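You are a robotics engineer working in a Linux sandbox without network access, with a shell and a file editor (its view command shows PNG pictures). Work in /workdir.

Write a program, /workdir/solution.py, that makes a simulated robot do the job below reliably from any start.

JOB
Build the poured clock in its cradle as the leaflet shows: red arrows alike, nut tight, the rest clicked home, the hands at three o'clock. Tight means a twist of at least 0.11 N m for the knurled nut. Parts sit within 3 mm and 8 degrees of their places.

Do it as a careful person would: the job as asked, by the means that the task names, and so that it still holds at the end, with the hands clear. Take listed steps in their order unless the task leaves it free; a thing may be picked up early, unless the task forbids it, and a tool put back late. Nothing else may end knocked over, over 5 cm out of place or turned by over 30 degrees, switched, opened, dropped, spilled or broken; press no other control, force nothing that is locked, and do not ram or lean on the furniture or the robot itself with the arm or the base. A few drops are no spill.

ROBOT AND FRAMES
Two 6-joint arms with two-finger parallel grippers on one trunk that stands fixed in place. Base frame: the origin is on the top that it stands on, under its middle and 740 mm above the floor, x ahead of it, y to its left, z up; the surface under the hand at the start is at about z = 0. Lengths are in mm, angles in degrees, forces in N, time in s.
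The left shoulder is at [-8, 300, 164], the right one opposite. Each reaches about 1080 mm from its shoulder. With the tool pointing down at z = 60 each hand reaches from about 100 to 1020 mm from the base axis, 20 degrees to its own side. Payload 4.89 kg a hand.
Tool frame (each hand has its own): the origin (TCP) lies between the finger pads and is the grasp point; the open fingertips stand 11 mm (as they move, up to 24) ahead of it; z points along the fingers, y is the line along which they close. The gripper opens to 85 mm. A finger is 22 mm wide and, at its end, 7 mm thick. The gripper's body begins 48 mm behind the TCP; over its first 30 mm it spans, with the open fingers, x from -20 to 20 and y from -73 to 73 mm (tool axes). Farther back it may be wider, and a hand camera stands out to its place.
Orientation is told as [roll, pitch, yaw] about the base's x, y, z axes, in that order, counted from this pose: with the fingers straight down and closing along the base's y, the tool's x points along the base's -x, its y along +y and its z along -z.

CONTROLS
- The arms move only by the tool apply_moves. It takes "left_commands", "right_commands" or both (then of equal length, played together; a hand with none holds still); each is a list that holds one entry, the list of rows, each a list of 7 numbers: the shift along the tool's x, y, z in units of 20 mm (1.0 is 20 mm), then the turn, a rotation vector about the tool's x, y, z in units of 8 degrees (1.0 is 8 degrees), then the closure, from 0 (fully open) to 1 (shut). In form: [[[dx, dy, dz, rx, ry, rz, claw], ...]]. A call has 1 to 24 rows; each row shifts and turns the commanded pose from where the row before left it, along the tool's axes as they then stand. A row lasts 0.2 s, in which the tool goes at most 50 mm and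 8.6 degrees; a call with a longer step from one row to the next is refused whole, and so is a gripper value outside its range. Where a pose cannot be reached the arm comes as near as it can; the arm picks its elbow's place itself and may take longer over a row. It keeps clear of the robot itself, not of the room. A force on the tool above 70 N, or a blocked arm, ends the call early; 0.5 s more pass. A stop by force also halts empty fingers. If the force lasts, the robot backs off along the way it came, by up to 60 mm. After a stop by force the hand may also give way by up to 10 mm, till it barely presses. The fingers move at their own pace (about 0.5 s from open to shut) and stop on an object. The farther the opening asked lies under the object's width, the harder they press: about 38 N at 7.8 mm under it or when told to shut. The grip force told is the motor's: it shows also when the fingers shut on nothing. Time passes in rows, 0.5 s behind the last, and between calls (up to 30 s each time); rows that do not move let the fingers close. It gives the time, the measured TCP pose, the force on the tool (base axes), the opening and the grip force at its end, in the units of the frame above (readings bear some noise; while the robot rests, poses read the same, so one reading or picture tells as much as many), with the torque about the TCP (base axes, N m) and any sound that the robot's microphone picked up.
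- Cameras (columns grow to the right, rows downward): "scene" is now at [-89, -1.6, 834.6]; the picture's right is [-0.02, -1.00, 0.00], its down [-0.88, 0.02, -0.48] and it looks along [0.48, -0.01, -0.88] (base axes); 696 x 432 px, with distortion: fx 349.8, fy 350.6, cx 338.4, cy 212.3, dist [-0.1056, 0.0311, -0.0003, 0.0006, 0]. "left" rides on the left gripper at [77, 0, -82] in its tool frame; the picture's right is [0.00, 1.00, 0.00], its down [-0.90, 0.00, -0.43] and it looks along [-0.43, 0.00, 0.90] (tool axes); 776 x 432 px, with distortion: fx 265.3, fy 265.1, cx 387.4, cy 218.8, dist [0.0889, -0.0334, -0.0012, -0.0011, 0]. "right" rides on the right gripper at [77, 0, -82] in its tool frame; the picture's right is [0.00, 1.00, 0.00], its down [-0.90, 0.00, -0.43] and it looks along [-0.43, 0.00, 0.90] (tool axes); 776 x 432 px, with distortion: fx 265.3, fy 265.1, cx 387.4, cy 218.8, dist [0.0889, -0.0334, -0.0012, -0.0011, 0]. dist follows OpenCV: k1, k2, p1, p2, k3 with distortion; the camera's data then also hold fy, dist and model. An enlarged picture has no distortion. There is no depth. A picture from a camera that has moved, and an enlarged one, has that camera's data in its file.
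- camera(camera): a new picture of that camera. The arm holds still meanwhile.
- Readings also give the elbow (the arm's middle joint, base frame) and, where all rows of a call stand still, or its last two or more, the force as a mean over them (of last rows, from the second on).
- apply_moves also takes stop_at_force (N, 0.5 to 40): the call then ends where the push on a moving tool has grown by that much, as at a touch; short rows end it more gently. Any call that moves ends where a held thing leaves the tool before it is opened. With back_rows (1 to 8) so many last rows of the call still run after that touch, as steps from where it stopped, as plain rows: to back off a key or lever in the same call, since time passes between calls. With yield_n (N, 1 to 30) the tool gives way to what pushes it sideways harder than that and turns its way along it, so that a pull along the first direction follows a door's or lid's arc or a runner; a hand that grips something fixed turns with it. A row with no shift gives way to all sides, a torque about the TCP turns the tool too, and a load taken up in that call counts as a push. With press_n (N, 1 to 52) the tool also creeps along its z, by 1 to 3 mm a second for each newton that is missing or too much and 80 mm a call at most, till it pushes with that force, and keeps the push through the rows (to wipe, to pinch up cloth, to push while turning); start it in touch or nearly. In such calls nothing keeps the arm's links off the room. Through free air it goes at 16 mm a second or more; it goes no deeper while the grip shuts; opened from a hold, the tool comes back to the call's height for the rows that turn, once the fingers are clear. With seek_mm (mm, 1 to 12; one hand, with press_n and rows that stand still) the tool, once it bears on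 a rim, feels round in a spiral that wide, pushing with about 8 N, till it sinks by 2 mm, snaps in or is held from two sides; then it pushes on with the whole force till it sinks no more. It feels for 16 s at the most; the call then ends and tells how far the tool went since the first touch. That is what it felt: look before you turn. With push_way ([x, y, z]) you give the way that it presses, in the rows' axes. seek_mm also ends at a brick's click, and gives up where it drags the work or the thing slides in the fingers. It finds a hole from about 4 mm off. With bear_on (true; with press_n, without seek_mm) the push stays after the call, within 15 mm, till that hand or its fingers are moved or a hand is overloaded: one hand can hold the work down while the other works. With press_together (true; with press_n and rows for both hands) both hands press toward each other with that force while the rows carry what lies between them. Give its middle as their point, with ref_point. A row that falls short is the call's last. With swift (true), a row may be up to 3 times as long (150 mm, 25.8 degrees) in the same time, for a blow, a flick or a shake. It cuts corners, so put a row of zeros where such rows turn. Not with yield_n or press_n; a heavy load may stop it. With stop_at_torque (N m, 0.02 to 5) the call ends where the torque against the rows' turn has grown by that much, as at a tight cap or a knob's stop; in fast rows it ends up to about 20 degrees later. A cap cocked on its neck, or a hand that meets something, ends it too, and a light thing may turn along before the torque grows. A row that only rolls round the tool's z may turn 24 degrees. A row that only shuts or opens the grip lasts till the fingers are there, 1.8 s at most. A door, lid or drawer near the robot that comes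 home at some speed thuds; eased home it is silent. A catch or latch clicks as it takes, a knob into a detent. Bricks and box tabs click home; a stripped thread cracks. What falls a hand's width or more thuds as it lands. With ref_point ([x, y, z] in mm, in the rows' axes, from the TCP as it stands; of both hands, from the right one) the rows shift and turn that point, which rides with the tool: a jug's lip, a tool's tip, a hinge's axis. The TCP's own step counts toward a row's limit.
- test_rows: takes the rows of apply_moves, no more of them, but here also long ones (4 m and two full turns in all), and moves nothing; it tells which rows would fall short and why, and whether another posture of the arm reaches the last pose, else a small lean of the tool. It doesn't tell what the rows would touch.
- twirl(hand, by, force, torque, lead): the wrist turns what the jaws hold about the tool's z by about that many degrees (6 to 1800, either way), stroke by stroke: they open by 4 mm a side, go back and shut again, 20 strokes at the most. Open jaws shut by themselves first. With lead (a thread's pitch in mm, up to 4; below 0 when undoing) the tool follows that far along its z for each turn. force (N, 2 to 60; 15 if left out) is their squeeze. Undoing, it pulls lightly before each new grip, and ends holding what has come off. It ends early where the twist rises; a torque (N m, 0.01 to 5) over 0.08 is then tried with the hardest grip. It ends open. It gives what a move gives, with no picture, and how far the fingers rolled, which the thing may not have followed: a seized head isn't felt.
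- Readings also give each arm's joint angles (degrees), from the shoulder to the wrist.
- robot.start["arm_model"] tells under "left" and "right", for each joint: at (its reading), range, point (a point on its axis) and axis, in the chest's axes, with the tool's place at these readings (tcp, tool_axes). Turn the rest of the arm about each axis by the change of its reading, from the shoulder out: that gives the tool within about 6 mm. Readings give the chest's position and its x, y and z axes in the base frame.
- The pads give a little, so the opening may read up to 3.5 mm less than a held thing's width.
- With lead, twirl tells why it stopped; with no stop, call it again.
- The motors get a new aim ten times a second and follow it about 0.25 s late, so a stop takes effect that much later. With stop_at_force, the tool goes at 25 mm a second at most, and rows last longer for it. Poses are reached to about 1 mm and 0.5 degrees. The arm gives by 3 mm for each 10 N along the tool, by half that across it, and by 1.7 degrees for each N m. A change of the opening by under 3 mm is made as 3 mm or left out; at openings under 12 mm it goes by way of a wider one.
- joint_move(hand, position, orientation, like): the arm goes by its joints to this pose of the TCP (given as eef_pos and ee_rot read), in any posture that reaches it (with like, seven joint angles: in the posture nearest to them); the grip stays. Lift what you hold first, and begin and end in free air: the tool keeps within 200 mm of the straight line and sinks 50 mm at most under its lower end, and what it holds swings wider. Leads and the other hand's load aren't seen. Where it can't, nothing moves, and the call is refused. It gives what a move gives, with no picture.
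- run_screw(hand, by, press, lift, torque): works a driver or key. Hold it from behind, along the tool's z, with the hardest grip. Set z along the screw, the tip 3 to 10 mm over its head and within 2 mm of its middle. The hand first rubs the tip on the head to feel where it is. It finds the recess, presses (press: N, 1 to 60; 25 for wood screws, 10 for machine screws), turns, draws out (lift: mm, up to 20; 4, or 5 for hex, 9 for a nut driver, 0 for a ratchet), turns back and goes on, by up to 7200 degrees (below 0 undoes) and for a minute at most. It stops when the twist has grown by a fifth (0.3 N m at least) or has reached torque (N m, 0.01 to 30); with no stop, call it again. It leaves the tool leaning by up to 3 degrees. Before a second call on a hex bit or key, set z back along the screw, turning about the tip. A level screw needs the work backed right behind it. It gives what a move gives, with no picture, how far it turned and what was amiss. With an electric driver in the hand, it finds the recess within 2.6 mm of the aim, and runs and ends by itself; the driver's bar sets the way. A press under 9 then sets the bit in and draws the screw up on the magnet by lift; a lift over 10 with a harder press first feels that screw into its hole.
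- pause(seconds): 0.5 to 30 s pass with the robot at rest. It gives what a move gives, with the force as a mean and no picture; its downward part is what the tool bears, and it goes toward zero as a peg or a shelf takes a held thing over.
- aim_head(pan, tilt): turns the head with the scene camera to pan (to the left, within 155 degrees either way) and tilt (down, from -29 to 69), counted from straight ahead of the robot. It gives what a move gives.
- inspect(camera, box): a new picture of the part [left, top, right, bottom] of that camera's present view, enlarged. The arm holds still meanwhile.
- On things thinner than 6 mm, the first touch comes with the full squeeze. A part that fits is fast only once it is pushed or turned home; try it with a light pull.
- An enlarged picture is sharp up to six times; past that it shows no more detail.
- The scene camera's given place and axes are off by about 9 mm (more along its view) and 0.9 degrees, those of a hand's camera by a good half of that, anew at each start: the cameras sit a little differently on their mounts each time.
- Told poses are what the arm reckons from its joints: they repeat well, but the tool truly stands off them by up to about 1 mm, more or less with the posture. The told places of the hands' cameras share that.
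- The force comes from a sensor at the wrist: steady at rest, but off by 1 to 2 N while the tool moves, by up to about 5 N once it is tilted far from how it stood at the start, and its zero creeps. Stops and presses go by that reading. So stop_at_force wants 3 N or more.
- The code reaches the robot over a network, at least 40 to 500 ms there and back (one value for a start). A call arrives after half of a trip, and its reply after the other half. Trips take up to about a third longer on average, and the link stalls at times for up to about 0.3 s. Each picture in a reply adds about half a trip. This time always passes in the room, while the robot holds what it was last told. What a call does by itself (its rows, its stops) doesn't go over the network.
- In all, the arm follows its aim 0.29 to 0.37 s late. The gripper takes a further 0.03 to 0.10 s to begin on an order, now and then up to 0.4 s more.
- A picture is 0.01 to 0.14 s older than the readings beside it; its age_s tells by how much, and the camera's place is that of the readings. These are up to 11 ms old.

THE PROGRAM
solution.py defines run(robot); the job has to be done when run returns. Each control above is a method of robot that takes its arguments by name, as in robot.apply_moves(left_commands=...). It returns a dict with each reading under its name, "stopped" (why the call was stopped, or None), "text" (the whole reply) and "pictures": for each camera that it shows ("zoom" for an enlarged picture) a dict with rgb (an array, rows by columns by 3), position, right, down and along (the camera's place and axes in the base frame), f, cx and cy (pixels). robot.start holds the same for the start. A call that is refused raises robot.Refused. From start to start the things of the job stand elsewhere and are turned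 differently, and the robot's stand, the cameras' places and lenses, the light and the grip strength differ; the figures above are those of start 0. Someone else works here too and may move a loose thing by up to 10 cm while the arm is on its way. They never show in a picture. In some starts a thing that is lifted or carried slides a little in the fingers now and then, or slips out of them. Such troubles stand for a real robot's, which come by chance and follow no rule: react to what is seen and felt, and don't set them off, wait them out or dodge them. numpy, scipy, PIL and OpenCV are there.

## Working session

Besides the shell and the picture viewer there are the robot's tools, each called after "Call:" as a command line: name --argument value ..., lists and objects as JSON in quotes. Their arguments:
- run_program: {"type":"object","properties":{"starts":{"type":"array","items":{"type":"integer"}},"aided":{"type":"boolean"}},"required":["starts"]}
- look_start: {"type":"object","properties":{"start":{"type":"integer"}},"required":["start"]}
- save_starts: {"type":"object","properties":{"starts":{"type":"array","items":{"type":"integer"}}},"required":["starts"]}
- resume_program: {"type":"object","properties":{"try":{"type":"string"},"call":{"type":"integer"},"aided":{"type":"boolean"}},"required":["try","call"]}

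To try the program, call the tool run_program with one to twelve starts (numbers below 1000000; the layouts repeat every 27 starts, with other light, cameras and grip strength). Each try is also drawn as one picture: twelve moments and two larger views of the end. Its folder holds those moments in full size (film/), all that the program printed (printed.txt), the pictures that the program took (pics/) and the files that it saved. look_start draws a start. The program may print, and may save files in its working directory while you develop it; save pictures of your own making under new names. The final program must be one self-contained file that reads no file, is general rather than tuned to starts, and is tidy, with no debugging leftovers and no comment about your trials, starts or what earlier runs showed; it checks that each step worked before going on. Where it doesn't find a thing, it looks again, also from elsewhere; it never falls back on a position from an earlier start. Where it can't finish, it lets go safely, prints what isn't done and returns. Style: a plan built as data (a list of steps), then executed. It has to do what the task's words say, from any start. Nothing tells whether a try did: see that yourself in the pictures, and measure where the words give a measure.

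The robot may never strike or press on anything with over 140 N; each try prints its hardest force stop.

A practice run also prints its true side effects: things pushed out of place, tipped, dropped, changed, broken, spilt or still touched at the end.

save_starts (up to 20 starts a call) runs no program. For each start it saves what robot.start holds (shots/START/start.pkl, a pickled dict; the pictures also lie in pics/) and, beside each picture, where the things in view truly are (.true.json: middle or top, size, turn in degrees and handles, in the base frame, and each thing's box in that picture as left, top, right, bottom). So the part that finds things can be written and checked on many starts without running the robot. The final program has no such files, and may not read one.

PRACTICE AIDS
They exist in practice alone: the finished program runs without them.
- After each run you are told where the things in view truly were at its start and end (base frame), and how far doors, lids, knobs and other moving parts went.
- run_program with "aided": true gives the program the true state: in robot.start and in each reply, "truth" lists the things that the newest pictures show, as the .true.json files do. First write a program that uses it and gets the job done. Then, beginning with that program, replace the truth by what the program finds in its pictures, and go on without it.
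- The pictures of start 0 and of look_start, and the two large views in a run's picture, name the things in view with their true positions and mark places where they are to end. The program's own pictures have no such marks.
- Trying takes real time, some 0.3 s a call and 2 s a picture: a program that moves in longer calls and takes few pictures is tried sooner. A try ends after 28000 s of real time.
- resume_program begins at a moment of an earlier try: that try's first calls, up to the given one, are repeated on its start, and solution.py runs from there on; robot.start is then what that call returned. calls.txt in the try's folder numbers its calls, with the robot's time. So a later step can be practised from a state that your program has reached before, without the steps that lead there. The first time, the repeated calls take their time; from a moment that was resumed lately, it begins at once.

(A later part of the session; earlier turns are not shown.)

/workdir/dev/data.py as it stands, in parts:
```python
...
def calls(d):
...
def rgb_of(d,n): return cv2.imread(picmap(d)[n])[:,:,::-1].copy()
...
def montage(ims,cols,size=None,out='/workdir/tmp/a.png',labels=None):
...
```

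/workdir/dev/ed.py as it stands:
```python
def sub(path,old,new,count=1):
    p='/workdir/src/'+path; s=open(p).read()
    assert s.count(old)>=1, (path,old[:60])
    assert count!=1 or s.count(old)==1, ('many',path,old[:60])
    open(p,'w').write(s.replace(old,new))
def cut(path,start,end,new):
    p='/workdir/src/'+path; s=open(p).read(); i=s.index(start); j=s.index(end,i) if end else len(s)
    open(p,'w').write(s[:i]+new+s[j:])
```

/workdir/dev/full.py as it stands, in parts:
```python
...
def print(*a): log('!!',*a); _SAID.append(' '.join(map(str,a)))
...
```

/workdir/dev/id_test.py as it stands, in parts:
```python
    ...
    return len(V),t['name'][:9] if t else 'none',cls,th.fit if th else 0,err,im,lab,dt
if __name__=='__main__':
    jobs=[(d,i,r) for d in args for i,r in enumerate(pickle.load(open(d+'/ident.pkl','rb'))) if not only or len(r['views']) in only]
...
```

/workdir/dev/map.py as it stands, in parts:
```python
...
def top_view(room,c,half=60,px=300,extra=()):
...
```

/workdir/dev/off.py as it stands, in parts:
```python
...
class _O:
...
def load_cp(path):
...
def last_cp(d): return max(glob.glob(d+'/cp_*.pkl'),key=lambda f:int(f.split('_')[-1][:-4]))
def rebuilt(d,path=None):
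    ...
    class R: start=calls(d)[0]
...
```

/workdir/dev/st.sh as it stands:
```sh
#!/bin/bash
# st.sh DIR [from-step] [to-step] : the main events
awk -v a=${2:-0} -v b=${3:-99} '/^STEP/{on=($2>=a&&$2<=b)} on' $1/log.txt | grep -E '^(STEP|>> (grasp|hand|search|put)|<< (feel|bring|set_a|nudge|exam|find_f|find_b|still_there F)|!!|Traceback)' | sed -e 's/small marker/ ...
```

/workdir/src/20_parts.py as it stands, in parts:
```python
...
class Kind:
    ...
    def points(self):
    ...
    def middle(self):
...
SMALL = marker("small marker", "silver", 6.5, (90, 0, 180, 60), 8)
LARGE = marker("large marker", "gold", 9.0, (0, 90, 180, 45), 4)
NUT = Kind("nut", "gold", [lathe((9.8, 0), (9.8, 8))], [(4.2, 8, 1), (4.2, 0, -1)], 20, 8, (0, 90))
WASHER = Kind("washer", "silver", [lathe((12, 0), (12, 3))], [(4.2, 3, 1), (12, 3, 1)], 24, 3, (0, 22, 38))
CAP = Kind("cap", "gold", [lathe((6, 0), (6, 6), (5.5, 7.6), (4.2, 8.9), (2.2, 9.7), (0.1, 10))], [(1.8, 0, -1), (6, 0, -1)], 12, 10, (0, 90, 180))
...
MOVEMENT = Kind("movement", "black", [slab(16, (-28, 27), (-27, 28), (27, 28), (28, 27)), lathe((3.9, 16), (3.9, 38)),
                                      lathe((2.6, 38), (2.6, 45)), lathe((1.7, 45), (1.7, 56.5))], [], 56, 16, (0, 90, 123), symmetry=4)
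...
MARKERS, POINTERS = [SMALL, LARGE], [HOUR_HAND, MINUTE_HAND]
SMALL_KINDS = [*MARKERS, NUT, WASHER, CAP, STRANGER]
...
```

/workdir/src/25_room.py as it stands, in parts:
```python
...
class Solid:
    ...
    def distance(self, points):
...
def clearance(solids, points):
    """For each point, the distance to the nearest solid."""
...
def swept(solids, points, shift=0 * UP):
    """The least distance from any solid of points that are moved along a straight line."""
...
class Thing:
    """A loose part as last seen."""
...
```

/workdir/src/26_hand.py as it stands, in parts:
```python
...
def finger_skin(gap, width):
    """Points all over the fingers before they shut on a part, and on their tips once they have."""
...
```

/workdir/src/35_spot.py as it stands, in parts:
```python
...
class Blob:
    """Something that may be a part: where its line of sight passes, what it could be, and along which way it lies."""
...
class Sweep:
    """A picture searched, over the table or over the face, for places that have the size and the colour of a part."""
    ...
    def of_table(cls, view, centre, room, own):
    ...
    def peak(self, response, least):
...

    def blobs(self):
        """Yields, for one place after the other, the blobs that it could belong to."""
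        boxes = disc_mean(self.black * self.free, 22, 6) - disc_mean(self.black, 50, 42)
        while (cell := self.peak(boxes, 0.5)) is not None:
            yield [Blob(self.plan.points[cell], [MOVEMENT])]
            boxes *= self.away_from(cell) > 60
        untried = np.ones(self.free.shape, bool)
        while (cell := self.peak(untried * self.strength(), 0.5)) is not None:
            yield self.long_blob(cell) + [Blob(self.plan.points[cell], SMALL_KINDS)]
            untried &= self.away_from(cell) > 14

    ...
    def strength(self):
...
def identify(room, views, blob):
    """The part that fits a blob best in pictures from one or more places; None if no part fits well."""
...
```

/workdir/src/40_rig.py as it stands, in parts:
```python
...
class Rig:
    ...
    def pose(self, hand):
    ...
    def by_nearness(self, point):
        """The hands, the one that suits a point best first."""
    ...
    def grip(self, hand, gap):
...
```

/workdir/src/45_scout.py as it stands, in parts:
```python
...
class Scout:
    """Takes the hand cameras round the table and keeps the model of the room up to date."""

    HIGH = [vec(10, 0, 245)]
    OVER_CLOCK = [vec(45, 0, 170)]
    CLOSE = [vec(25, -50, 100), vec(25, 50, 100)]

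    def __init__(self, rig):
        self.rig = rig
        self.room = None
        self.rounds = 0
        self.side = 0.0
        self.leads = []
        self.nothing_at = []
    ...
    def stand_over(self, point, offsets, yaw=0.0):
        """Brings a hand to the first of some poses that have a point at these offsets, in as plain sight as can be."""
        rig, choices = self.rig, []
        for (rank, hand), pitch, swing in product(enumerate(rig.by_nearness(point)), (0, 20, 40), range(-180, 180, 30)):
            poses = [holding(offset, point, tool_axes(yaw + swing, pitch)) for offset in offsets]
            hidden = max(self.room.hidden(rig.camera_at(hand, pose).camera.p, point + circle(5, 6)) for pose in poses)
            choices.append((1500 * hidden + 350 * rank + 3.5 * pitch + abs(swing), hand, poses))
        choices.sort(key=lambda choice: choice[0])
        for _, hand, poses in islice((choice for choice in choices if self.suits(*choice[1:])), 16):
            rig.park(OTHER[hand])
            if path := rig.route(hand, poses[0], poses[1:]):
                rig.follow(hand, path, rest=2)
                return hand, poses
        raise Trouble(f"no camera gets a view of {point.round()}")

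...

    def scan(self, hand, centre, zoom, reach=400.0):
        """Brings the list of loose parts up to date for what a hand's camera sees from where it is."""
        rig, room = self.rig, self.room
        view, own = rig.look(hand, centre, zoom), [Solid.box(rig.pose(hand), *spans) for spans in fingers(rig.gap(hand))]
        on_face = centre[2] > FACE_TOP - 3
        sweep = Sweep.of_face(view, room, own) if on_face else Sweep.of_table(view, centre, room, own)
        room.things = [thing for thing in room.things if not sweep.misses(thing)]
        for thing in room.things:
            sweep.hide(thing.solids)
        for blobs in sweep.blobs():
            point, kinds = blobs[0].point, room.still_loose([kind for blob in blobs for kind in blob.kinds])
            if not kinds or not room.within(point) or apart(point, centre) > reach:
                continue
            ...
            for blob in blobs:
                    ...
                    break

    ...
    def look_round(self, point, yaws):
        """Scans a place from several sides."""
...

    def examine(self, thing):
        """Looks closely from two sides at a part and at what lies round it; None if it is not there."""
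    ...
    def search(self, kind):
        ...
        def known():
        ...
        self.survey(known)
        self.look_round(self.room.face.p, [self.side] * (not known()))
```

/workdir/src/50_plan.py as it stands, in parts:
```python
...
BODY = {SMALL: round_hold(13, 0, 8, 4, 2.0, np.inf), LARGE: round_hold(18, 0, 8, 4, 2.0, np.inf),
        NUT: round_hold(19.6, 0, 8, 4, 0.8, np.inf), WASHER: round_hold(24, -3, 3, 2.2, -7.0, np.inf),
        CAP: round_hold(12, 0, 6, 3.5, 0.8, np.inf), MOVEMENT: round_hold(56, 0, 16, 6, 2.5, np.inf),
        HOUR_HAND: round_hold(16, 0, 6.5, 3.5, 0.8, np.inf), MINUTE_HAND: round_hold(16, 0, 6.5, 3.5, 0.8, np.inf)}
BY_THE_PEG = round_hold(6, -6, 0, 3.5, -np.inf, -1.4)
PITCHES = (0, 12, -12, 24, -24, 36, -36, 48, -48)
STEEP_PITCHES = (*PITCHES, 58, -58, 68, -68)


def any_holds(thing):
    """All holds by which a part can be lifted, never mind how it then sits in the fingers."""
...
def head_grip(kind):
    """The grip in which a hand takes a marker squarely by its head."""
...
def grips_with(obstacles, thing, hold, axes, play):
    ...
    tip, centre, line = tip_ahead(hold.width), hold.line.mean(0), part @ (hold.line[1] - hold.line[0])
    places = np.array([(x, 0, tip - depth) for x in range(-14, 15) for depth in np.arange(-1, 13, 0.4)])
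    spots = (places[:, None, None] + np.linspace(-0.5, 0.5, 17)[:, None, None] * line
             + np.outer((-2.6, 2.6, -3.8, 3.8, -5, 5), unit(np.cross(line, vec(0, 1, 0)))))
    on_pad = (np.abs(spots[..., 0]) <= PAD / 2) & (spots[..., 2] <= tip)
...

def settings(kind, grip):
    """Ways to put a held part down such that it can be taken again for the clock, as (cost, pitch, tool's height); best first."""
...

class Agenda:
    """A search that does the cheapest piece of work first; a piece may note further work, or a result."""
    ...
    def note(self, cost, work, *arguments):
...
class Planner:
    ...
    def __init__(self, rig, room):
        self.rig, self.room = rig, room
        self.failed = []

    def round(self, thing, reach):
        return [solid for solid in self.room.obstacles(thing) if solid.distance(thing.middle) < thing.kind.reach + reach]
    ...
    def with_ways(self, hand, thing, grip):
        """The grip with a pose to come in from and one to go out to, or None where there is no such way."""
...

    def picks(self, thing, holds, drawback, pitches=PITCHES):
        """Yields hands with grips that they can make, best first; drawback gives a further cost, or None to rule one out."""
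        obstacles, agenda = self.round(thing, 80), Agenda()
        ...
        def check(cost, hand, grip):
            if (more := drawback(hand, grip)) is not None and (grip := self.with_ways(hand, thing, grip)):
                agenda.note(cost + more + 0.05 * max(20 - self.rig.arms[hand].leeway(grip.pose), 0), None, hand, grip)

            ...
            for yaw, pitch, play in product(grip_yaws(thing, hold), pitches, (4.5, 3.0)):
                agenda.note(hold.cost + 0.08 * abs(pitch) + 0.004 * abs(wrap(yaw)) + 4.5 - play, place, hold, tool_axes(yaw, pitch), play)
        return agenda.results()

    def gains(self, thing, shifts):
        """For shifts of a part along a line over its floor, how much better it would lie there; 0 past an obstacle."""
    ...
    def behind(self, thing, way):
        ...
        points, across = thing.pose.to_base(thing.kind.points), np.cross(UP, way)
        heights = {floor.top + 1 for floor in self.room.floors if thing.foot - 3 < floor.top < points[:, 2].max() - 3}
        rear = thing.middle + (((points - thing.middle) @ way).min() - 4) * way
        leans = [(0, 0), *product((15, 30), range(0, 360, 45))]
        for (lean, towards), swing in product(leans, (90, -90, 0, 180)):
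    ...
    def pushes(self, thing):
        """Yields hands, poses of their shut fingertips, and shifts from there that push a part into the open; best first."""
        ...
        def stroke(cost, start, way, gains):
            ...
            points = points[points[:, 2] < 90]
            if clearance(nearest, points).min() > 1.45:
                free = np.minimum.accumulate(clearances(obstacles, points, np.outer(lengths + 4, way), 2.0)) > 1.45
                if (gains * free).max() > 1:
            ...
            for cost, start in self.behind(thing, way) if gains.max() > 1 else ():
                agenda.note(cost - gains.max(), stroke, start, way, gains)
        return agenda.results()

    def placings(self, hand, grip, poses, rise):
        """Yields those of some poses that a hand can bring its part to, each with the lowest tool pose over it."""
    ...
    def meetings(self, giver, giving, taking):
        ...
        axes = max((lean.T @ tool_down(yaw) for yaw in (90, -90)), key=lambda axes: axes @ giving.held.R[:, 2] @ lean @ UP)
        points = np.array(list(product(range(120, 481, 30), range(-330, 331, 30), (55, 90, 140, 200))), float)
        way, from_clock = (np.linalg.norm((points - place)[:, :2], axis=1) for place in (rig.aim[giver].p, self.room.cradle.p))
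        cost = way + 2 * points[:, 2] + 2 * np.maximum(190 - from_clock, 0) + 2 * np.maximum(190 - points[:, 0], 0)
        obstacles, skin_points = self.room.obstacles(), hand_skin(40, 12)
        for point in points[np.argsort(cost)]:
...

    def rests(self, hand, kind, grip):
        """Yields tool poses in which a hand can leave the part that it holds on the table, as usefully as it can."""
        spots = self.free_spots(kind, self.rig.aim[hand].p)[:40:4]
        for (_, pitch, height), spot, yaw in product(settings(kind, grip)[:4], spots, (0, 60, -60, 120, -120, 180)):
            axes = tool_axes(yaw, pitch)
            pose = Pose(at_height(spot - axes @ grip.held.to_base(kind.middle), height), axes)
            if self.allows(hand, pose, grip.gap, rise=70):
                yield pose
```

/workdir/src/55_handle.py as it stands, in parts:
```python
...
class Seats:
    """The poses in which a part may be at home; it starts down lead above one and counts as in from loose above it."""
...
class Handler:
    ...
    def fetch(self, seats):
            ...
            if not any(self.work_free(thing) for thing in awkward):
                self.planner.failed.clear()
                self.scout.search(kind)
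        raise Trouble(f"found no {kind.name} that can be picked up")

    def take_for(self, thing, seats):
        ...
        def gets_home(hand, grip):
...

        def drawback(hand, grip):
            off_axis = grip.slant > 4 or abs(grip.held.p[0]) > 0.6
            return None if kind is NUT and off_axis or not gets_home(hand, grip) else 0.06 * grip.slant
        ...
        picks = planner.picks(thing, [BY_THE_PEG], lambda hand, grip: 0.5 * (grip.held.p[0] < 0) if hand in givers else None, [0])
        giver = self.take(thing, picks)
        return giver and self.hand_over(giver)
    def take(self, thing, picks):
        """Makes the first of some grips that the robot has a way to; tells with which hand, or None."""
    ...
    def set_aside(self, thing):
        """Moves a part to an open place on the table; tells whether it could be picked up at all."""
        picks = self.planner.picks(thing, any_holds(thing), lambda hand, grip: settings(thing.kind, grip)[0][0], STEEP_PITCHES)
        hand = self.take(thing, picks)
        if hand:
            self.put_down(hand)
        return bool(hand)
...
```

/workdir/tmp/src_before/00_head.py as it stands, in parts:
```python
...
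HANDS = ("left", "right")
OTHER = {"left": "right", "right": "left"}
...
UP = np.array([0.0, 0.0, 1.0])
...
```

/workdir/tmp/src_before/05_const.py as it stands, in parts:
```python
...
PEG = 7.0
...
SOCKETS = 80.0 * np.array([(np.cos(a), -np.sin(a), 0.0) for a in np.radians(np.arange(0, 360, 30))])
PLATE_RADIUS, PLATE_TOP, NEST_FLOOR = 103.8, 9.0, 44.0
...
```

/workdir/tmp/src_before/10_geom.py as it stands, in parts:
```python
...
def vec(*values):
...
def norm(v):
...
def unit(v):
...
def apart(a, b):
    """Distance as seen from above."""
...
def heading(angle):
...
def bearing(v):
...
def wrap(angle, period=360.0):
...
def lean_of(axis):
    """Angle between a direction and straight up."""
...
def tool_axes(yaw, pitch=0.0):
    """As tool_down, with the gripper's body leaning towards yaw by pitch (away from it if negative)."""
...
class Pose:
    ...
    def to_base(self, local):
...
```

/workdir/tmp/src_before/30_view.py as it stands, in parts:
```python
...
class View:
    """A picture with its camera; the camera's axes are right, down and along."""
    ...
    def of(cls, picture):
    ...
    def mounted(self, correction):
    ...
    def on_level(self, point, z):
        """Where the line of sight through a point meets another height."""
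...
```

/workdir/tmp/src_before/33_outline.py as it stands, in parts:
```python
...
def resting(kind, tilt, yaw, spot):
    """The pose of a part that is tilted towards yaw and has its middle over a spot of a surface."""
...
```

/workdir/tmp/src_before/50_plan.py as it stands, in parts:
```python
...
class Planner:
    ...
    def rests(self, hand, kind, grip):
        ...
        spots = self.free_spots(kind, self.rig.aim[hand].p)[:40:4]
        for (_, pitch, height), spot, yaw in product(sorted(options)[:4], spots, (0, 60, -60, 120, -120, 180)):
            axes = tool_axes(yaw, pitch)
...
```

```bash
cd /workdir/dev; cat > ../tmp/e.py <<'E'
from ed import *
cut('50_plan.py','def settings(','class Agenda:','''def settings(kind, axis):
    """Pitches at which to put down a part that has its axis so in the tool, each with a cost for lying uselessly then."""
    useful = vec(0, 90) if kind in MARKERS else vec(0, 180) if kind in (NUT, WASHER) else vec(0)
    pitches = np.arange(-60, 61, 6)
    tilts = np.degrees(np.arccos(np.clip(-axis[2] * np.cos(np.radians(pitches)) + axis[0] * np.sin(np.radians(pitches)), -1, 1)))
    askew = np.abs(tilts[:, None] - useful).min(1)
    return list(zip(np.interp(askew, (0, 12, 40, 180), (0, 2, 16, 40)) + np.abs(pitches) / 30, pitches))


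''')
cut('50_plan.py','    def rests(','        spots = self.free_spots','''    def rests(self, hand, kind, grip):
        """Yields tool poses in which a hand can leave the part that it holds on the table, as usefully as it can."""
        part, tips, options = grip.held.to_base(kind.points), finger_skin(round(grip.gap), round(grip.hold.width)), []
        for cost, pitch in settings(kind, grip.held.R[:, 2]):
            lowest, lowest_tip = ((points @ tool_axes(0, pitch)[2]).min() for points in (part, tips))
            drop = max(lowest - lowest_tip + 0.6, 0)
            options.append((cost + drop, pitch, drop - lowest))
''')
sub('50_plan.py','product(settings(kind, grip)[:4], spots','product(sorted(options)[:4], spots')
sub('50_plan.py','''    def picks(self, thing, holds, drawback, pitches=PITCHES):
        """Yields hands with grips that they can make, best first; drawback gives a further cost, or None to rule one out."""''','''    def picks(self, thing, holds, pitches, bias=lambda axes: 0, drawback=lambda hand, grip: 0):
        """Yields hands with grips that they can make, best first.

        Bias gives a further cost of the tool's axes; drawback gives one of the whole grip, or None to rule it out.
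        """''')
sub('50_plan.py','''                agenda.note(hold.cost + 0.08 * abs(pitch) + 0.004 * abs(wrap(yaw)) + 4.5 - play, place, hold, tool_axes(yaw, pitch), play)
''','''                axes = tool_axes(yaw, pitch)
                agenda.note(hold.cost + bias(axes) + 0.08 * abs(pitch) + 0.004 * abs(wrap(yaw)) + 4.5 - play, place, hold, axes, play)
''')
sub('55_handle.py','''        picks = self.planner.picks(thing, any_holds(thing), lambda hand, grip: settings(thing.kind, grip)[0][0], STEEP_PITCHES)
        hand = self.take(thing, picks)
''','''        def bias(axes):
            return min(settings(thing.kind, thing.pose.R[:, 2] @ axes))[0]

        hand = self.take(thing, self.planner.picks(thing, any_holds(thing), STEEP_PITCHES, bias))
''')
cut('55_handle.py','''        def drawback(hand, grip):
            off_axis''','''        giver = self.take(thing, picks)''','''        def as_it_stands(hand, grip):
            off_axis = grip.slant > 4 or abs(grip.held.p[0]) > 0.6
            return None if kind is NUT and off_axis or not gets_home(hand, grip) else 0.06 * grip.slant

        def to_pass_on(hand, grip):
            return 0.5 * (grip.held.p[0] < 0) if hand in givers else None

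        if thing.tilt < 50:
            return self.take(thing, planner.picks(thing, [BODY[kind]], PITCHES, drawback=as_it_stands))
        if kind not in MARKERS or abs(thing.tilt - 90) > 12:
            return None
        givers = [hand for hand in HANDS if gets_home(OTHER[hand], head_grip(kind))]
''')
sub('55_handle.py','''        giver = self.take(thing, picks)''','''        giver = self.take(thing, planner.picks(thing, [BY_THE_PEG], [0], drawback=to_pass_on))''')
sub('50_plan.py','''        cost = way + 2 * points[:, 2] + 2 * np.maximum(190 - from_clock, 0) + 2 * np.maximum(190 - points[:, 0], 0)
''','''        over_stand = clearance(self.room.stands, points * (1, 1, 0)) < 15
        cost = way + 2 * points[:, 2] + 2 * np.maximum(190 - from_clock, 0) + 60 * over_stand
''')
sub('50_plan.py','range(120, 481, 30)','range(160, 481, 30)')
E
./py ../tmp/e.py; cat > ../tmp/g.py <<'E'
from off import *
rig,room,pl,b=rebuilt('/workdir/runs/029_start67')
ax=unit(vec(.3,.1,.5)); print([ (round(lean_of(tool_axes(0,p)@ax),1), round(np.degrees(np.arccos(-ax[2]*np.cos(np.radians(p))+ax[0]*np.sin(np.radians(p)))),1)) for p in (-30,20)])
for kind,tilt in ((LARGE,180),(SMALL,180),(CAP,90),(CAP,180),(NUT,90),(MOVEMENT,123),(MOVEMENT,90)):
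    t=Thing(kind,resting(kind,tilt,40,vec(150,-120,0))); room.things=[t]; t0=time.time()
    for h,g in islice(pl.picks(t,any_holds(t),STEEP_PITCHES,lambda a:min(settings(kind,t.pose.R[:,2]@a))[0]),1):
        t1=time.time()-t0; room.things=[]; p=next(pl.rests(h,kind,g))
        print(kind.name,tilt,h,'lean',round(lean_of(-g.pose.R[:,2])),'w',round(g.hold.width),'held',g.held.p.round(1),'rest',p.p.round(),round(lean_of(-p.R[:,2])),'tilt',round(lean_of(p.R@g.held.R[:,2])),'drop',p.to_base(g.held.to_base(kind.points))[:,2].min().round(1),round(t1,1))
E
./py ../tmp/g.py
```

```text
[(170.2, np.float64(170.2)), (128.4, np.float64(128.4))]
large marker 180 right lean 24 w 18 held [-3.4  0.  18.2] rest [ 132. -150.   25.] 48 tilt 108 drop 4.4 4.1
small marker 180 right lean 24 w 13 held [-3.4  0.  18.2] rest [ 112. -130.   25.] 48 tilt 108 drop 6.8 4.1
cap 90 right lean 24 w 12 held [-4.3  0.  21.5] rest [ 109. -130.   25.] 48 tilt 18 drop 12.1 0.2
cap 180 right lean 58 w 12 held [-4.5  0.  17.1] rest [ 121. -170.   26.] 0 tilt 122 drop 0.0 1.9
nut 90 right lean 36 w 20 held [-0.8 -0.  20.5] rest [ 114. -130.   26.] 42 tilt 12 drop 9.3 0.2
movement 123 right lean 58 w 56 held [ 7.3  0.  15.2] rest [ 361. -276.   27.] 42 tilt 23 drop 0.0 0.1
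movement 90 right lean 36 w 56 held [ 6.5 -0.  15.7] rest [ 375. -300.   23.] 42 tilt 12 drop 1.0 0.1
```

```bash
cd /workdir/dev; cat > ../tmp/e.py <<'E'
from ed import *
cut('50_plan.py','def settings(','class Agenda:','''def awkwardness(kind, axis):
    """For each of the REST_PITCHES, a cost of putting down a part that has its axis so in the tool.

    A part is of use upright, a marker also on its side, a ring also upside down; else on its side is halfway there.
    """
    angles = np.radians(REST_PITCHES)
    tilts = np.degrees(np.arccos(np.clip(axis[0] * np.sin(angles) - axis[2] * np.cos(angles), -1, 1)))
    attitudes = {0: 0, 90: 0 if kind in MARKERS else 25, 180: 0 if kind in (NUT, WASHER) else 90}
    costs = [cost + np.interp(np.abs(tilts - tilt), (0, 10, 180), (0, 2, 90)) for tilt, cost in attitudes.items()]
    return np.min(costs, axis=0) + np.abs(REST_PITCHES) / 30


def settings(kind, grip):
    """Ways to put a held part down, as cost, pitch and the tool's height; the best first."""
    ups = np.array([tool_axes(0, pitch)[2] for pitch in REST_PITCHES]).T
    lowest = (grip.held.to_base(kind.points) @ ups).min(0)
    drops = np.maximum(lowest - (finger_skin(round(grip.gap), round(grip.hold.width)) @ ups).min(0) + 0.6, 0)
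    return sorted(zip(awkwardness(kind, grip.held.R[:, 2]) + 0.7 * drops, REST_PITCHES, drops - lowest))


''')
cut('50_plan.py','        part, tips, options = ','        spots = self.free_spots','')
sub('50_plan.py','product(sorted(options)[:4], spots','product(settings(kind, grip)[:4], spots')
sub('50_plan.py','STEEP_PITCHES = (*PITCHES, 58, -58, 68, -68)\n','STEEP_PITCHES = (*PITCHES, 58, -58, 68, -68)\nREST_PITCHES = np.arange(-60, 61, 6)\n')
cut('55_handle.py','        def bias(axes):','        if hand:\n            self.put_down','''        def bias(axes):
            return awkwardness(thing.kind, thing.pose.R[:, 2] @ axes).min()

        def drawback(hand, grip):
            return settings(thing.kind, grip)[0][0] - bias(grip.pose.R)

        hand = self.take(thing, self.planner.picks(thing, any_holds(thing), STEEP_PITCHES, bias, drawback))
''')
E
./py ../tmp/e.py; sed -i 's/lambda a:min(settings(kind,t.pose.R\[:,2\]@a))\[0\])/lambda a:awkwardness(kind,t.pose.R[:,2]@a).min(),lambda h,g:settings(kind,g)[0][0]-awkwardness(kind,t.pose.R[:,2]@g.pose.R).min())/' ../tmp/g.py; ./py ../tmp/g.py
```

```text
[(170.2, np.float64(170.2)), (128.4, np.float64(128.4))]
large marker 180 right lean 24 w 18 held [-2.4  0.  18.6] rest [ 133. -150.   25.] 48 tilt 108 drop 3.4 43.5
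small marker 180 right lean 12 w 13 held [ 5.8  0.  19.2] rest [ 118. -130.   27.] 48 tilt 120 drop 0.0 55.5
cap 90 right lean 48 w 12 held [-5.   0.  22.9] rest [ 147. -170.   27.] 36 tilt 6 drop 10.6 5.7
cap 180 right lean 12 w 12 held [ 5.6  0.  18.6] rest [ 115. -130.   25.] 48 tilt 120 drop 0.0 52.3
nut 90 right lean 24 w 20 held [ 8.7  0.  23. ] rest [ 117. -130.   25.] 48 tilt 18 drop 0.2 4.8
movement 123 right lean 58 w 56 held [12.3  0.  15.2] rest [ 375. -300.   27.] 48 tilt 17 drop -0.0 0.4
movement 90 right lean 24 w 56 held [12.3  0.  15.1] rest [ 375. -300.   28.] 48 tilt 18 drop -0.0 1.2
```

```bash
cd /workdir/dev; cat > ../tmp/e.py <<'E'
from ed import *
sub('50_plan.py','''            if (more := drawback(hand, grip)) is not None and (grip := self.with_ways(hand, thing, grip)):
                agenda.note(cost + more + 0.05''','''            if (more := drawback(hand, grip)) is not None:
                agenda.note(cost + more, find_ways, hand, grip)

        def find_ways(cost, hand, grip):
            if grip := self.with_ways(hand, thing, grip):
                agenda.note(cost + 0.05''')
sub('50_plan.py','(0, 10, 180), (0, 2, 90)','(0, 8, 180), (0, 1, 170)')
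sub('50_plan.py','0.7 * drops','0.4 * drops')
sub('50_plan.py','else 25, 180: 0 if kind in (NUT, WASHER) else 90}','else 30, 180: 0 if kind in (NUT, WASHER) else 170}')
E
./py ../tmp/e.py; ./py ../tmp/g.py; cat > ../tmp/h.py <<'E'
from off import *
def seats_for(b,room,kind):
    return Seats.round(kind,[room.face.to_base(SOCKETS[i]) for i in b.free_sockets[kind]],PEG+6,4)
def report(rig,room,pl,t,seats=None):
    t0=time.time(); out=[]
    if abs(t.tilt-90)<12 and t.kind in MARKERS:
        r=next(pl.picks(t,[BY_THE_PEG],[0]),None); out.append('peg:'+(r[0] if r else '-'))
    if not out or out[0]=='peg:-':
        r=next(pl.picks(t,any_holds(t),STEEP_PITCHES),None); out.append('aside:'+(f'{r[0]} lean{lean_of(-r[1].pose.R[:,2]):.0f} w{r[1].hold.width:.0f}' if r else '-'))
        if not r:
            r=next(pl.pushes(t),None); out.append('push:'+(f'{r[0]} {r[2].round()}' if r else '-'))
    print(t.kind.name[:5],t.middle.round(),round(t.tilt),round(bearing(t.pose.R[:,2])),*out,f'{time.time()-t0:.0f}s',flush=True)
if __name__=='__main__':
  for s in sys.argv[1:]:
    rig,room,pl,b=rebuilt('/workdir/runs/'+s); room.fitted=b.room.fitted; room.leaflet=b.room.leaflet; room.drying_block=b.room.drying_block
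    print(s,room.cradle.p,room.rack.p,b.free_sockets[SMALL])
    for t in room.things:
        if t.kind in MARKERS: report(rig,room,pl,t)
    seats=seats_for(b,room,SMALL)
    print({h:sorted({tuple(p.p[:2].round()) for p,_ in pl.placings(h,head_grip(SMALL),seats.poses[::3],13)}).__len__() for h in HANDS})
E
./py ../tmp/h.py 029_start55 029_start57 029_start60
```

```text
[(170.2, np.float64(170.2)), (128.4, np.float64(128.4))]
large marker 180 right lean 24 w 18 held [-2.4  0.  18.6] rest [ 133. -150.   25.] 48 tilt 108 drop 3.4 5.2
small marker 180 right lean 24 w 13 held [-2.4  0.  18.6] rest [ 113. -130.   25.] 48 tilt 108 drop 5.8 5.4
cap 90 right lean 48 w 12 held [-5.   0.  22.9] rest [ 147. -170.   27.] 36 tilt 6 drop 10.6 0.3
cap 180 right lean 24 w 12 held [-2.8  0.  18. ] rest [ 109. -130.   25.] 48 tilt 108 drop 7.6 3.6
nut 90 right lean 24 w 20 held [ 1.7  0.  19.8] rest [ 114. -130.   25.] 48 tilt 18 drop 7.6 0.5
movement 123 right lean 58 w 56 held [12.3  0.  15.2] rest [ 375. -300.   27.] 48 tilt 17 drop -0.0 0.1
movement 90 right lean 24 w 56 held [ 7.3  0.  15.1] rest [ 361. -276.   27.] 42 tilt 24 drop -0.0 0.2
029_start55 [359.42 109.89   0.  ] [ 314.43 -110.11    0.  ] [5]
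small [ 327. -199.    6.] 90 -45 peg:- aside:- push:right [ 55. -32.   0.] 5s
{'left': 1, 'right': 1}
029_start57 [309.76  60.49   0.  ] [ 264.73 -160.08    0.  ] [5, 7, 8]
small [  93. -271.    6.] 90 83 peg:- aside:right lean24 w13 2s
small [ 12. -84.   7.] 90 -35 peg:- aside:right lean24 w13 2s
small [  10. -209.    7.] 90 163 peg:left 0s
{'left': 3, 'right': 3}
029_start60 [310.4   59.59   0.  ] [ 265.18 -160.61    0.  ] [1, 2, 4, 5, 7, 8, 10, 11]
small [401. -44.   6.] 90 46 peg:- aside:right lean0 w16 1s
small [441. -53.   6.] 91 -167 peg:right 0s
small [217. -30.   6.] 90 -164 peg:- aside:right lean0 w13 0s
small [160. -31.   6.] 90 -162 peg:right 0s
small [141. 195.   6.] 90 43 peg:right 0s
small [ 531. -171.    6.] 90 -132 peg:- aside:right lean0 w13 0s
small [ 274. -331.    6.] 90 174 peg:- aside:right lean12 w13 1s
small [  -2. -191.    6.] 90 101 peg:- aside:right lean12 w13 0s
large [240. -57.   8.] 179 -179 aside:right lean0 w18 1s
{'left': 8, 'right': 8}
```

```bash
cd /workdir/dev; cat > ../tmp/e.py <<'E'
from ed import *
sub('50_plan.py','np.arange(-60, 61, 6)','np.arange(-42, 61, 6)')
sub('50_plan.py','58, -58, 68, -68)','58, 66)')
E
./py ../tmp/e.py; sed -i 's/p=next(pl.rests(h,kind,g))/p=next(pl.rests(h,kind,g)); print([(round(c,1),int(q)) for c,q,_ in settings(kind,g)[:3]],end="")/' ../tmp/g.py; ./py ../tmp/g.py | sed 's/np.float64//g'; cat > ../tmp/i.py <<'E'
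from off import *
exec(open('map.py').read())
rig,room,pl,b=rebuilt('/workdir/runs/029_start55')
t=[t for t in room.things if t.kind is SMALL][0]
montage([top_view(room,t.middle,100,400)],1)
E
./py ../tmp/i.py;  W=110 ./st.sh ../runs/029_start55 18 19 | head -40
```

```text
[(170.2, (170.2)), (128.4, (128.4))]
[((4.9), 60), ((8.5), 54), ((13.8), 48)]large marker 180 right lean 24 w 18 held [ 2.4  0.  18.6] rest [ 111. -170.   22.] 60 tilt 96 drop 5.3 3.2
[((5.9), 60), ((9.5), 54), ((14.7), 48)]small marker 180 right lean 24 w 13 held [ 2.4  0.  18.6] rest [ 111. -170.   22.] 60 tilt 96 drop 7.8 3.3
[((6.2), -36), ((6.4), -42), ((9.4), -30)]cap 90 right lean 48 w 12 held [-5.   0.  22.9] rest [ 147. -170.   27.] 36 tilt 6 drop 10.6 0.2
[((36.4), 60), ((40.1), 54), ((45.5), 48)]cap 180 right lean 24 w 12 held [ 2.8  0.  18. ] rest [ 107. -170.   22.] 60 tilt 96 drop 9.2 2.1
[((6.7), 60), ((10.3), 54), ((15.5), 48)]nut 90 left lean 24 w 20 held [-1.7 -0.  19.8] rest [113. 170.  22.] 60 tilt 6 drop 9.9 0.4
[((11.1), 60), ((15.6), 54), ((21.3), 48)]movement 123 left lean 48 w 56 held [-2.7 -0.  15.1] rest [111. 170.  20.] 60 tilt 15 drop 3.0 0.2
[((4.1), 60), ((7.0), 54), ((12.4), 48)]movement 90 left lean 24 w 56 held [-7.3 -0.  15.1] rest [118. 170.  20.] 60 tilt 6 drop 3.3 0.2
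STEP 18 883 click sm 7 of 8 home real2223 cpu132
ex sm [138.8 -190.6 6.4] t90 b121 fit0.59 10s
ex sm [326.9 -199.3 6.3] t90 b-45 fit0.55 10s
>> grasp right sm [138.8 -190.6 6.4] t90 b121 fit0.59 w13.0 gap22 skew0.0 lean12 held[2.1 0.0 20.3] at[138.3 -
>> put_down right
<< set_aside True 22s
ex sm [140.3 -169.4 6.5] t90 b121 fit0.60 9s
ex sm [326.8 -199.3 6.4] t90 b-45 fit0.56 7s
>> grasp right sm [140.3 -169.4 6.5] t90 b121 fit0.60 w13.0 gap22 skew0.0 lean0 held[-4.0 -0.0 19.1] at[138.9 
>> put_down right
<< set_aside True 28s
ex sm [137.8 -172.1 6.6] t90 b-176 fit0.56 11s
>> grasp right sm [137.8 -172.1 6.6] t90 b-176 fit0.56 w6.0 gap15 skew0.0 lean0 held[13.0 -0.0 19.0] at[152.0 
>> hand_over right
<< bring_over [314.7 44.5 68.9] 13s
<< feel_top 0.8 7s
STEP 19 976 click sm 8 of 8 home real2447 cpu142
ex sm [326.7 -199.4 6.3] t90 b-45 fit0.56 18s
<< set_aside False 2s
<< nudge True 26s
ex None 14s
ex sm [326.7 -199.4 6.3] t90 b-45 fit0.56 10s
<< set_aside False 2s
<< nudge True 22s
ex None 23s
ex sm [326.8 -199.4 6.4] t90 b-46 fit0.55 11s
<< set_aside False 2s
<< nudge True 27s
ex None 17s
ex sm [326.7 -199.2 6.4] t90 b-46 fit0.56 13s
<< set_aside False 2s
<< nudge True 26s
>> search sm
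ex sm [326.7 -199.3 6.4] t90 b-45 fit0.56 11s
<< set_aside False 2s
<< nudge True 25s
>> search sm
ex sm [326.7 -199.3 6.4] t90 b-46 fit0.56 15s
<< set_aside False 2s
<< nudge True 22s
```

View /workdir/tmp/a.png

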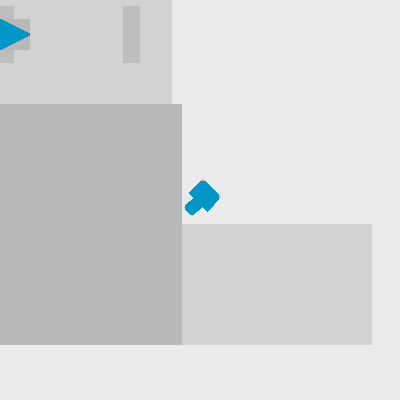

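```bash
cd /workdir; grep -m1 -A14 '>> nudge' runs/029_start55/log.txt | cut -c1-170; cat > tmp/i.py <<'E'
from off import *
exec(open('map.py').read())
rig,room,pl,b=rebuilt('/workdir/runs/029_start55')
t=[t for t in room.things if t.kind is SMALL][0]
ims=[]
for h,s,sh in islice(pl.pushes(t),4):
    P=s.to_base(finger_skin(0,0)); print(h,s.p.round(1),sh.round(),round(lean_of(-s.R[:,2])),P[:,2].min().round(1))
    ims.append(top_view(room,t.middle,40,300,[P[P[:,2]<P[:,2].min()+6]]))
montage(ims,4)
E
dev/py ../tmp/i.py
```

```text
>> nudge small marker [326.7 -199.4 6.3] t90 b-45 fit0.56
985 test_ t=  every row is in reach
986 apply t=1775.1  R11 p[303.3 -200.1 83.3] r[22.1 -20.8 55.9] F[0.6 -1.3 -0.7] g0.0/34 
987 apply t=1776.6  R3 p[304.2 -201.0 82.1] r[22.1 -20.8 55.9] F[-0.3 -1.3 -0.3] g0.0/33 
988 apply t=1779.3 {'stop_at_force': 4.0} R9 p[304.3 -200.8 37.5] r[22.1 -20.8 55.9] F[-0.1 -1.0 -0.2] g0.0/34 
989 apply t=1785.0 {'stop_at_force': 8} R24 p[355.3 -230.4 37.8] r[22.1 -20.8 55.9] F[-0.1 -1.5 -0.6] g0.0/34 
990 apply t=1786.3 {'stop_at_force': 8} R2 p[360.8 -233.5 37.9] r[22.1 -20.8 55.9] F[-0.7 -1.9 -0.6] g0.0/34 
991 apply t=1787.4  R1 p[357.3 -231.3 37.7] r[22.1 -20.8 55.9] F[-0.4 -1.6 -0.8] g0.0/34 
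992 apply t=1789.3  R5 p[357.7 -231.5 88.0] r[22.4 -20.6 55.7] F[-0.5 -1.3 -0.2] g0.0/33 
<< nudge True 26s
<< work_free True 28s
>> examine small marker [378.7 -229.4 6.3] t90 b-45 fit0.00
993 test_ t=  every row is in reach
994 apply t=1792.9  R11 p[340.2 -188.9 106.2] r[0.0 0.1 70.1] F[0.0 -0.9 0.2] g0.0/33 
995 inspe t= {'camera': 'right'} 
right [ 304.3 -200.4   37.3] [ 55. -32.   0.] 30 10.0
right [ 304.3 -200.4   37.3] [ 55. -32.   0.] 30 10.0
right [ 307.7 -204.8   37.3] [ 77. -21.   0.] 30 10.0
left [ 307.7 -204.8   37.3] [ 77. -21.   0.] 30 10.0
```

View /workdir/tmp/a.png

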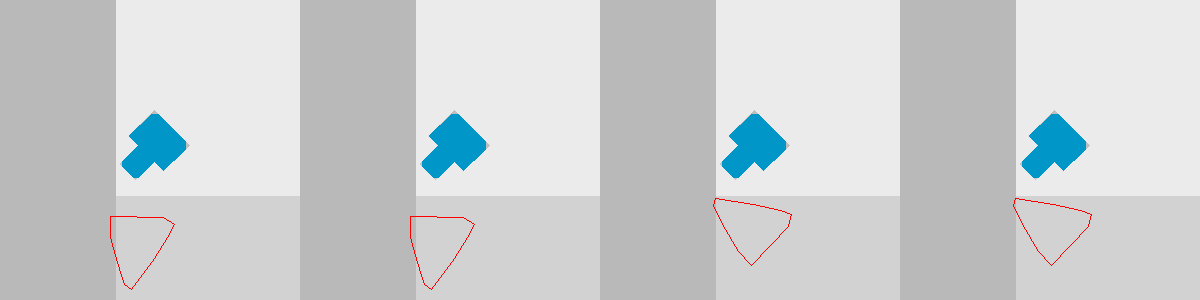

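```bash
cd /workdir/dev; cat > ../tmp/e.py <<'E'
from ed import *
sub('50_plan.py','''    places = np.array([(x, 0, tip - depth)''','''    overlap = 2.6 if hold.closing is None else 1.6
    places = np.array([(x, 0, tip - depth)''')
sub('50_plan.py','(-2.6, 2.6, -3.8, 3.8, -5, 5)','(-overlap, overlap, -3.8, 3.8, -5, 5)')
sub('50_plan.py','''        heights = {floor.top + 1 for floor in self.room.floors if thing.foot - 3 < floor.top < points[:, 2].max() - 3}
''','''        heights = {floor.top + 1 for floor in self.room.floors
                   if thing.foot - 3 < floor.top < points[:, 2].max() - 3 and floor.distance(thing.middle) < 45}
''')
sub('50_plan.py','''            if clearance(nearest, points).min() > 1.45:
''','''            meets = swept(thing.solids, points - UP, 30 * way) < -min(3, 0.35 * thing.kind.height)
            if meets and clearance(nearest, points).min() > 1.45:
''')
sub('50_plan.py','''                agenda.note(cost - gains.max(), stroke, start, way, gains)
''','''                tried = sum(norm(pose.p - start.p) < 10 for pose in self.pushed_from)
                agenda.note(cost - gains.max() + 6 * tried, stroke, start, way, gains)
''')
sub('50_plan.py','''        self.failed = []
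''','''        self.failed = []
        self.pushed_from = []
''')
sub('55_handle.py','''                self.planner.failed.clear()
                return True
''','''                self.planner.failed.clear()
                self.planner.pushed_from.append(start)
                return True
''')
sub('45_scout.py','product(enumerate(rig.by_nearness(point)), (0, 20, 40), range(-180, 180, 30))','product(enumerate(rig.by_nearness(point)), (0, 20, 40, -20, -36), range(-180, 180, 30))')
sub('45_scout.py','350 * rank + 3.5 * pitch + abs(swing)','350 * rank + max(3.5 * pitch, -10 * pitch) + abs(swing)')
sub('45_scout.py','''    def examine(self, thing):''','''    def look_under_face(self, done):
        """Scans the cradle's plate slantwise between the posts, until what is wanted has turned up."""
        for angle in range(15, 360, 60):
            spot = self.room.cradle.to_base(62 * heading(angle) + (PLATE_TOP + 6) * UP)
            with suppress(Trouble):
                if not done():
                    self.scan(self.stand_over(spot, self.ASKANCE, angle + 180)[0], spot, 2.2, 70, faintest=0.25)

    def examine(self, thing):''')
sub('45_scout.py','''    CLOSE = [''','''    ASKANCE = [vec(25, 0, 110)]
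    CLOSE = [''')
sub('45_scout.py','def scan(self, hand, centre, zoom, reach=400.0):','def scan(self, hand, centre, zoom, reach=400.0, faintest=0.5):')
sub('45_scout.py','sweep.blobs():','sweep.blobs(faintest):')
sub('35_spot.py','def blobs(self):','def blobs(self, faintest):')
sub('35_spot.py','self.peak(untried * self.strength(), 0.5)','self.peak(untried * self.strength(), faintest)')
sub('35_spot.py','self.peak(boxes, 0.5)','self.peak(boxes, 0.4)')
sub('45_scout.py','''        self.look_round(self.room.face.p, [self.side] * (not known()))
''','''        self.look_round(self.room.face.p, [self.side] * (not known()))
        if apart(self.room.face.p, self.room.cradle.p) < 20:
            self.look_under_face(known)
''')
E
./py ../tmp/e.py; ./py ../tmp/h.py 029_start55; ./py ../tmp/i.py; cat > ../tmp/j.py <<'E'
from off import *
d='/workdir/runs/029_start58'; b=load_cp(last_cp(d))[0]; room=b.room; C={c[0]:c for c in calls(d)[1]}; P=vec(426,22,15)
for n in (665,691,741):
    p=dict(C[n][3]['pictures']['zoom']); p['rgb']=rgb_of(d,n); v=View.of(p).mounted(b.rig.correction['right' if n!=691 else 'left'])
    s=Sweep.of_table(v,P,room,[]); near=np.linalg.norm(s.plan.points-v.on_level(P,8),axis=-1)<10
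    t=identify(room,[v],Blob(v.on_level(P,8),SMALL_KINDS))
    print(n,s.strength()[near].max().round(2),s.free[near].mean().round(2),t and (t.kind.name,t.middle.round(),round(t.tilt),round(t.fit,2)))
E
./py ../tmp/j.py
```

```text
029_start55 [359.42 109.89   0.  ] [ 314.43 -110.11    0.  ] [5]
small [ 327. -199.    6.] 90 -45 peg:- aside:right lean0 w17 3s
{'left': 1, 'right': 1}
right [ 307.6 -199.1   32.3] [ 77. -21.   0.] 30 5.0
left [ 307.6 -199.1   32.3] [ 77. -21.   0.] 30 5.0
right [ 307.6 -199.1   32.3] [ 77. -21.   0.] 30 5.0
left [ 307.6 -199.1   32.3] [ 77. -21.   0.] 30 5.0
665 0.71 1.0 None
691 0.59 0.74 None
741 0.58 1.0 None
```

```bash
cd /workdir; for s in 55 57 58 59 63 67 72; do echo "$s: $(grep -E '<< find_face' runs/029_start$s/log.txt | sed -E 's/<< find_face_by_markers/M/; s/<< find_face/F/; s/\[[^]]*\] //; s/ [0-9]+s$//' | tr '\n' ' ')"; done; awk '/^STEP 3 /{on=1} /^STEP 4 /{on=0} on' runs/029_start63/log.txt | grep -vE "test_|inspe" | sed -E "s/r\[[^]]*\]//g; s/g[0-9.]+\/[0-9]+//g; s/\{[^}]*\}//; s/stopped in.*/STOP/; s/apply t=[0-9.]+//" | cut -c1-130 | sed -n '1,3p;14,30p'; grep -A3 "STEP 3 " runs/029_start63/log.txt | head -3; grep -B3 "STEP 3 " runs/029_start63/log.txt | cut -c1-120
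```

```text
55: F 50.0 F 50.0 F -0.4 F -3.5 M -4.1 M -3.4 M -3.2 
57: F 22.2 F 22.2 F -1.0 F 1.5 M 1.0 
58: F 26.0 F 26.0 F 0.3 F -2.1 M -4.7 M -3.0 M -3.0 
59: F 30.0 F 30.0 F -1.0 F 1.0 M 0.8 M -0.3 
63: F 76.7 F 76.7 F -1.3 F -2.5 M -5.2 M -3.2 M -2.7 M -3.0 M -2.3 
67: F 30.0 F 30.0 F -0.9 F -1.4 M -1.9 
72: F 76.7 F 76.7 F -3.0 F -4.2 M -5.5 M -4.1 M -3.8 
STEP 3 248 lay the face on it, red arrows alike real553 cpu74
>> find_face 
250   L9 p[440.0 227.8 238.5]  F[-0.2 0.2 0.5]  
267   L3 p[345.8 319.2 75.9]  F[-4.0 8.3 1.4]  R3 p[449.0 134.4 74.0]  F[3.9 -9.0 1.1]  
268   L3 p[346.2 319.2 75.9]  F[-6.2 11.6 1.8]  R3 p[449.3 134.5 73.9]  F[4.7 -12.2 1.3]  
269   L3 p[346.6 319.0 75.7]  F[-7.1 15.0 1.9]  R3 p[449.1 134.3 74.0]  F[6.1 -13.3 1.5]  
270   L9 p[346.5 319.1 124.6]  F[-7.7 15.0 -0.8]  R9 p[448.7 134.2 123.1]  F[8.1 -15.0 -0.6]  
271   L24 p[440.2 80.3 125.3]  F[16.3 15.9 -0.5]  R24 p[283.1 -61.3 121.3]  F[-16.4 -15.1 0.0]  
272   L1 p[439.8 80.3 121.0]  F[16.6 16.3 -0.3]  R1 p[282.8 -61.3 116.0]  F[-16.4 -14.9 -0.4]  
273   L12 p[440.2 80.6 98.0]  F[-0.1 0.0 0.5]  R12 p[283.1 -60.8 93.7]  F[-0.2 0.7 1.6]  STOP
274   L3 p[441.0 80.7 121.4]  F[0.1 -0.2 0.2]  R3 p[285.1 -61.0 121.4]  F[-0.3 0.1 0.2]  
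275   L12 p[441.6 80.4 87.0]  F[-0.1 0.1 0.1]  R12 p[285.0 -60.3 87.7]  F[-0.5 0.2 1.8]  STOP
276   L4 p[440.4 81.9 120.9]  F[0.3 -0.1 0.1]  R4 p[283.8 -60.0 121.0]  F[-0.5 0.4 -0.3]  
277   L12 p[441.0 82.3 86.1]  F[0.1 0.1 0.2]  R12 p[283.8 -59.1 87.5]  F[0.0 1.0 2.8]  STOP
278   L4 p[438.8 81.9 121.4]  F[-0.2 -0.2 0.2]  R4 p[281.7 -60.6 120.8]  F[-0.2 0.5 0.4]  
279   L12 p[439.5 81.4 88.0]  F[0.3 0.3 2.0]  R12 p[281.9 -59.9 86.3]  F[0.6 -0.2 0.8]  STOP
280   L4 p[438.2 79.9 120.4]  F[-0.1 0.0 0.1]  R4 p[281.8 -61.9 121.3]  F[-0.7 -0.3 0.5]  
281   L12 p[438.7 79.7 88.0]  F[-0.1 -0.1 1.9]  R12 p[282.0 -61.7 88.7]  F[-0.7 1.0 0.8]  STOP
282   L4 p[439.8 79.1 121.2]  F[0.2 0.1 0.3]  R4 p[283.3 -61.8 121.0]  F[-0.5 0.9 0.7]  
283   L12 p[440.5 78.9 87.8]  F[0.1 0.3 1.4]  R12 p[284.0 -62.4 87.9]  F[-0.6 0.9 -0.1]  STOP
STEP 3 248 lay the face on it, red arrows alike real553 cpu74
>> find_face 
249 test_ t=  every row is in reach
247 apply t=301.8 {'stop_at_force': 4.0} L10 p[360.6 9.4 84.3] r[0.0 0.0 -0.2] F[0.0 0.1 1.2] g24.1/0 stopped in row 10 
<< feel_top 0.1 11s
248 apply t=303.5  L5 p[360.0 9.5 134.1] r[0.0 0.0 -0.1] F[-0.3 -0.0 0.3] g24.1/0 
STEP 3 248 lay the face on it, red arrows alike real553 cpu74
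```

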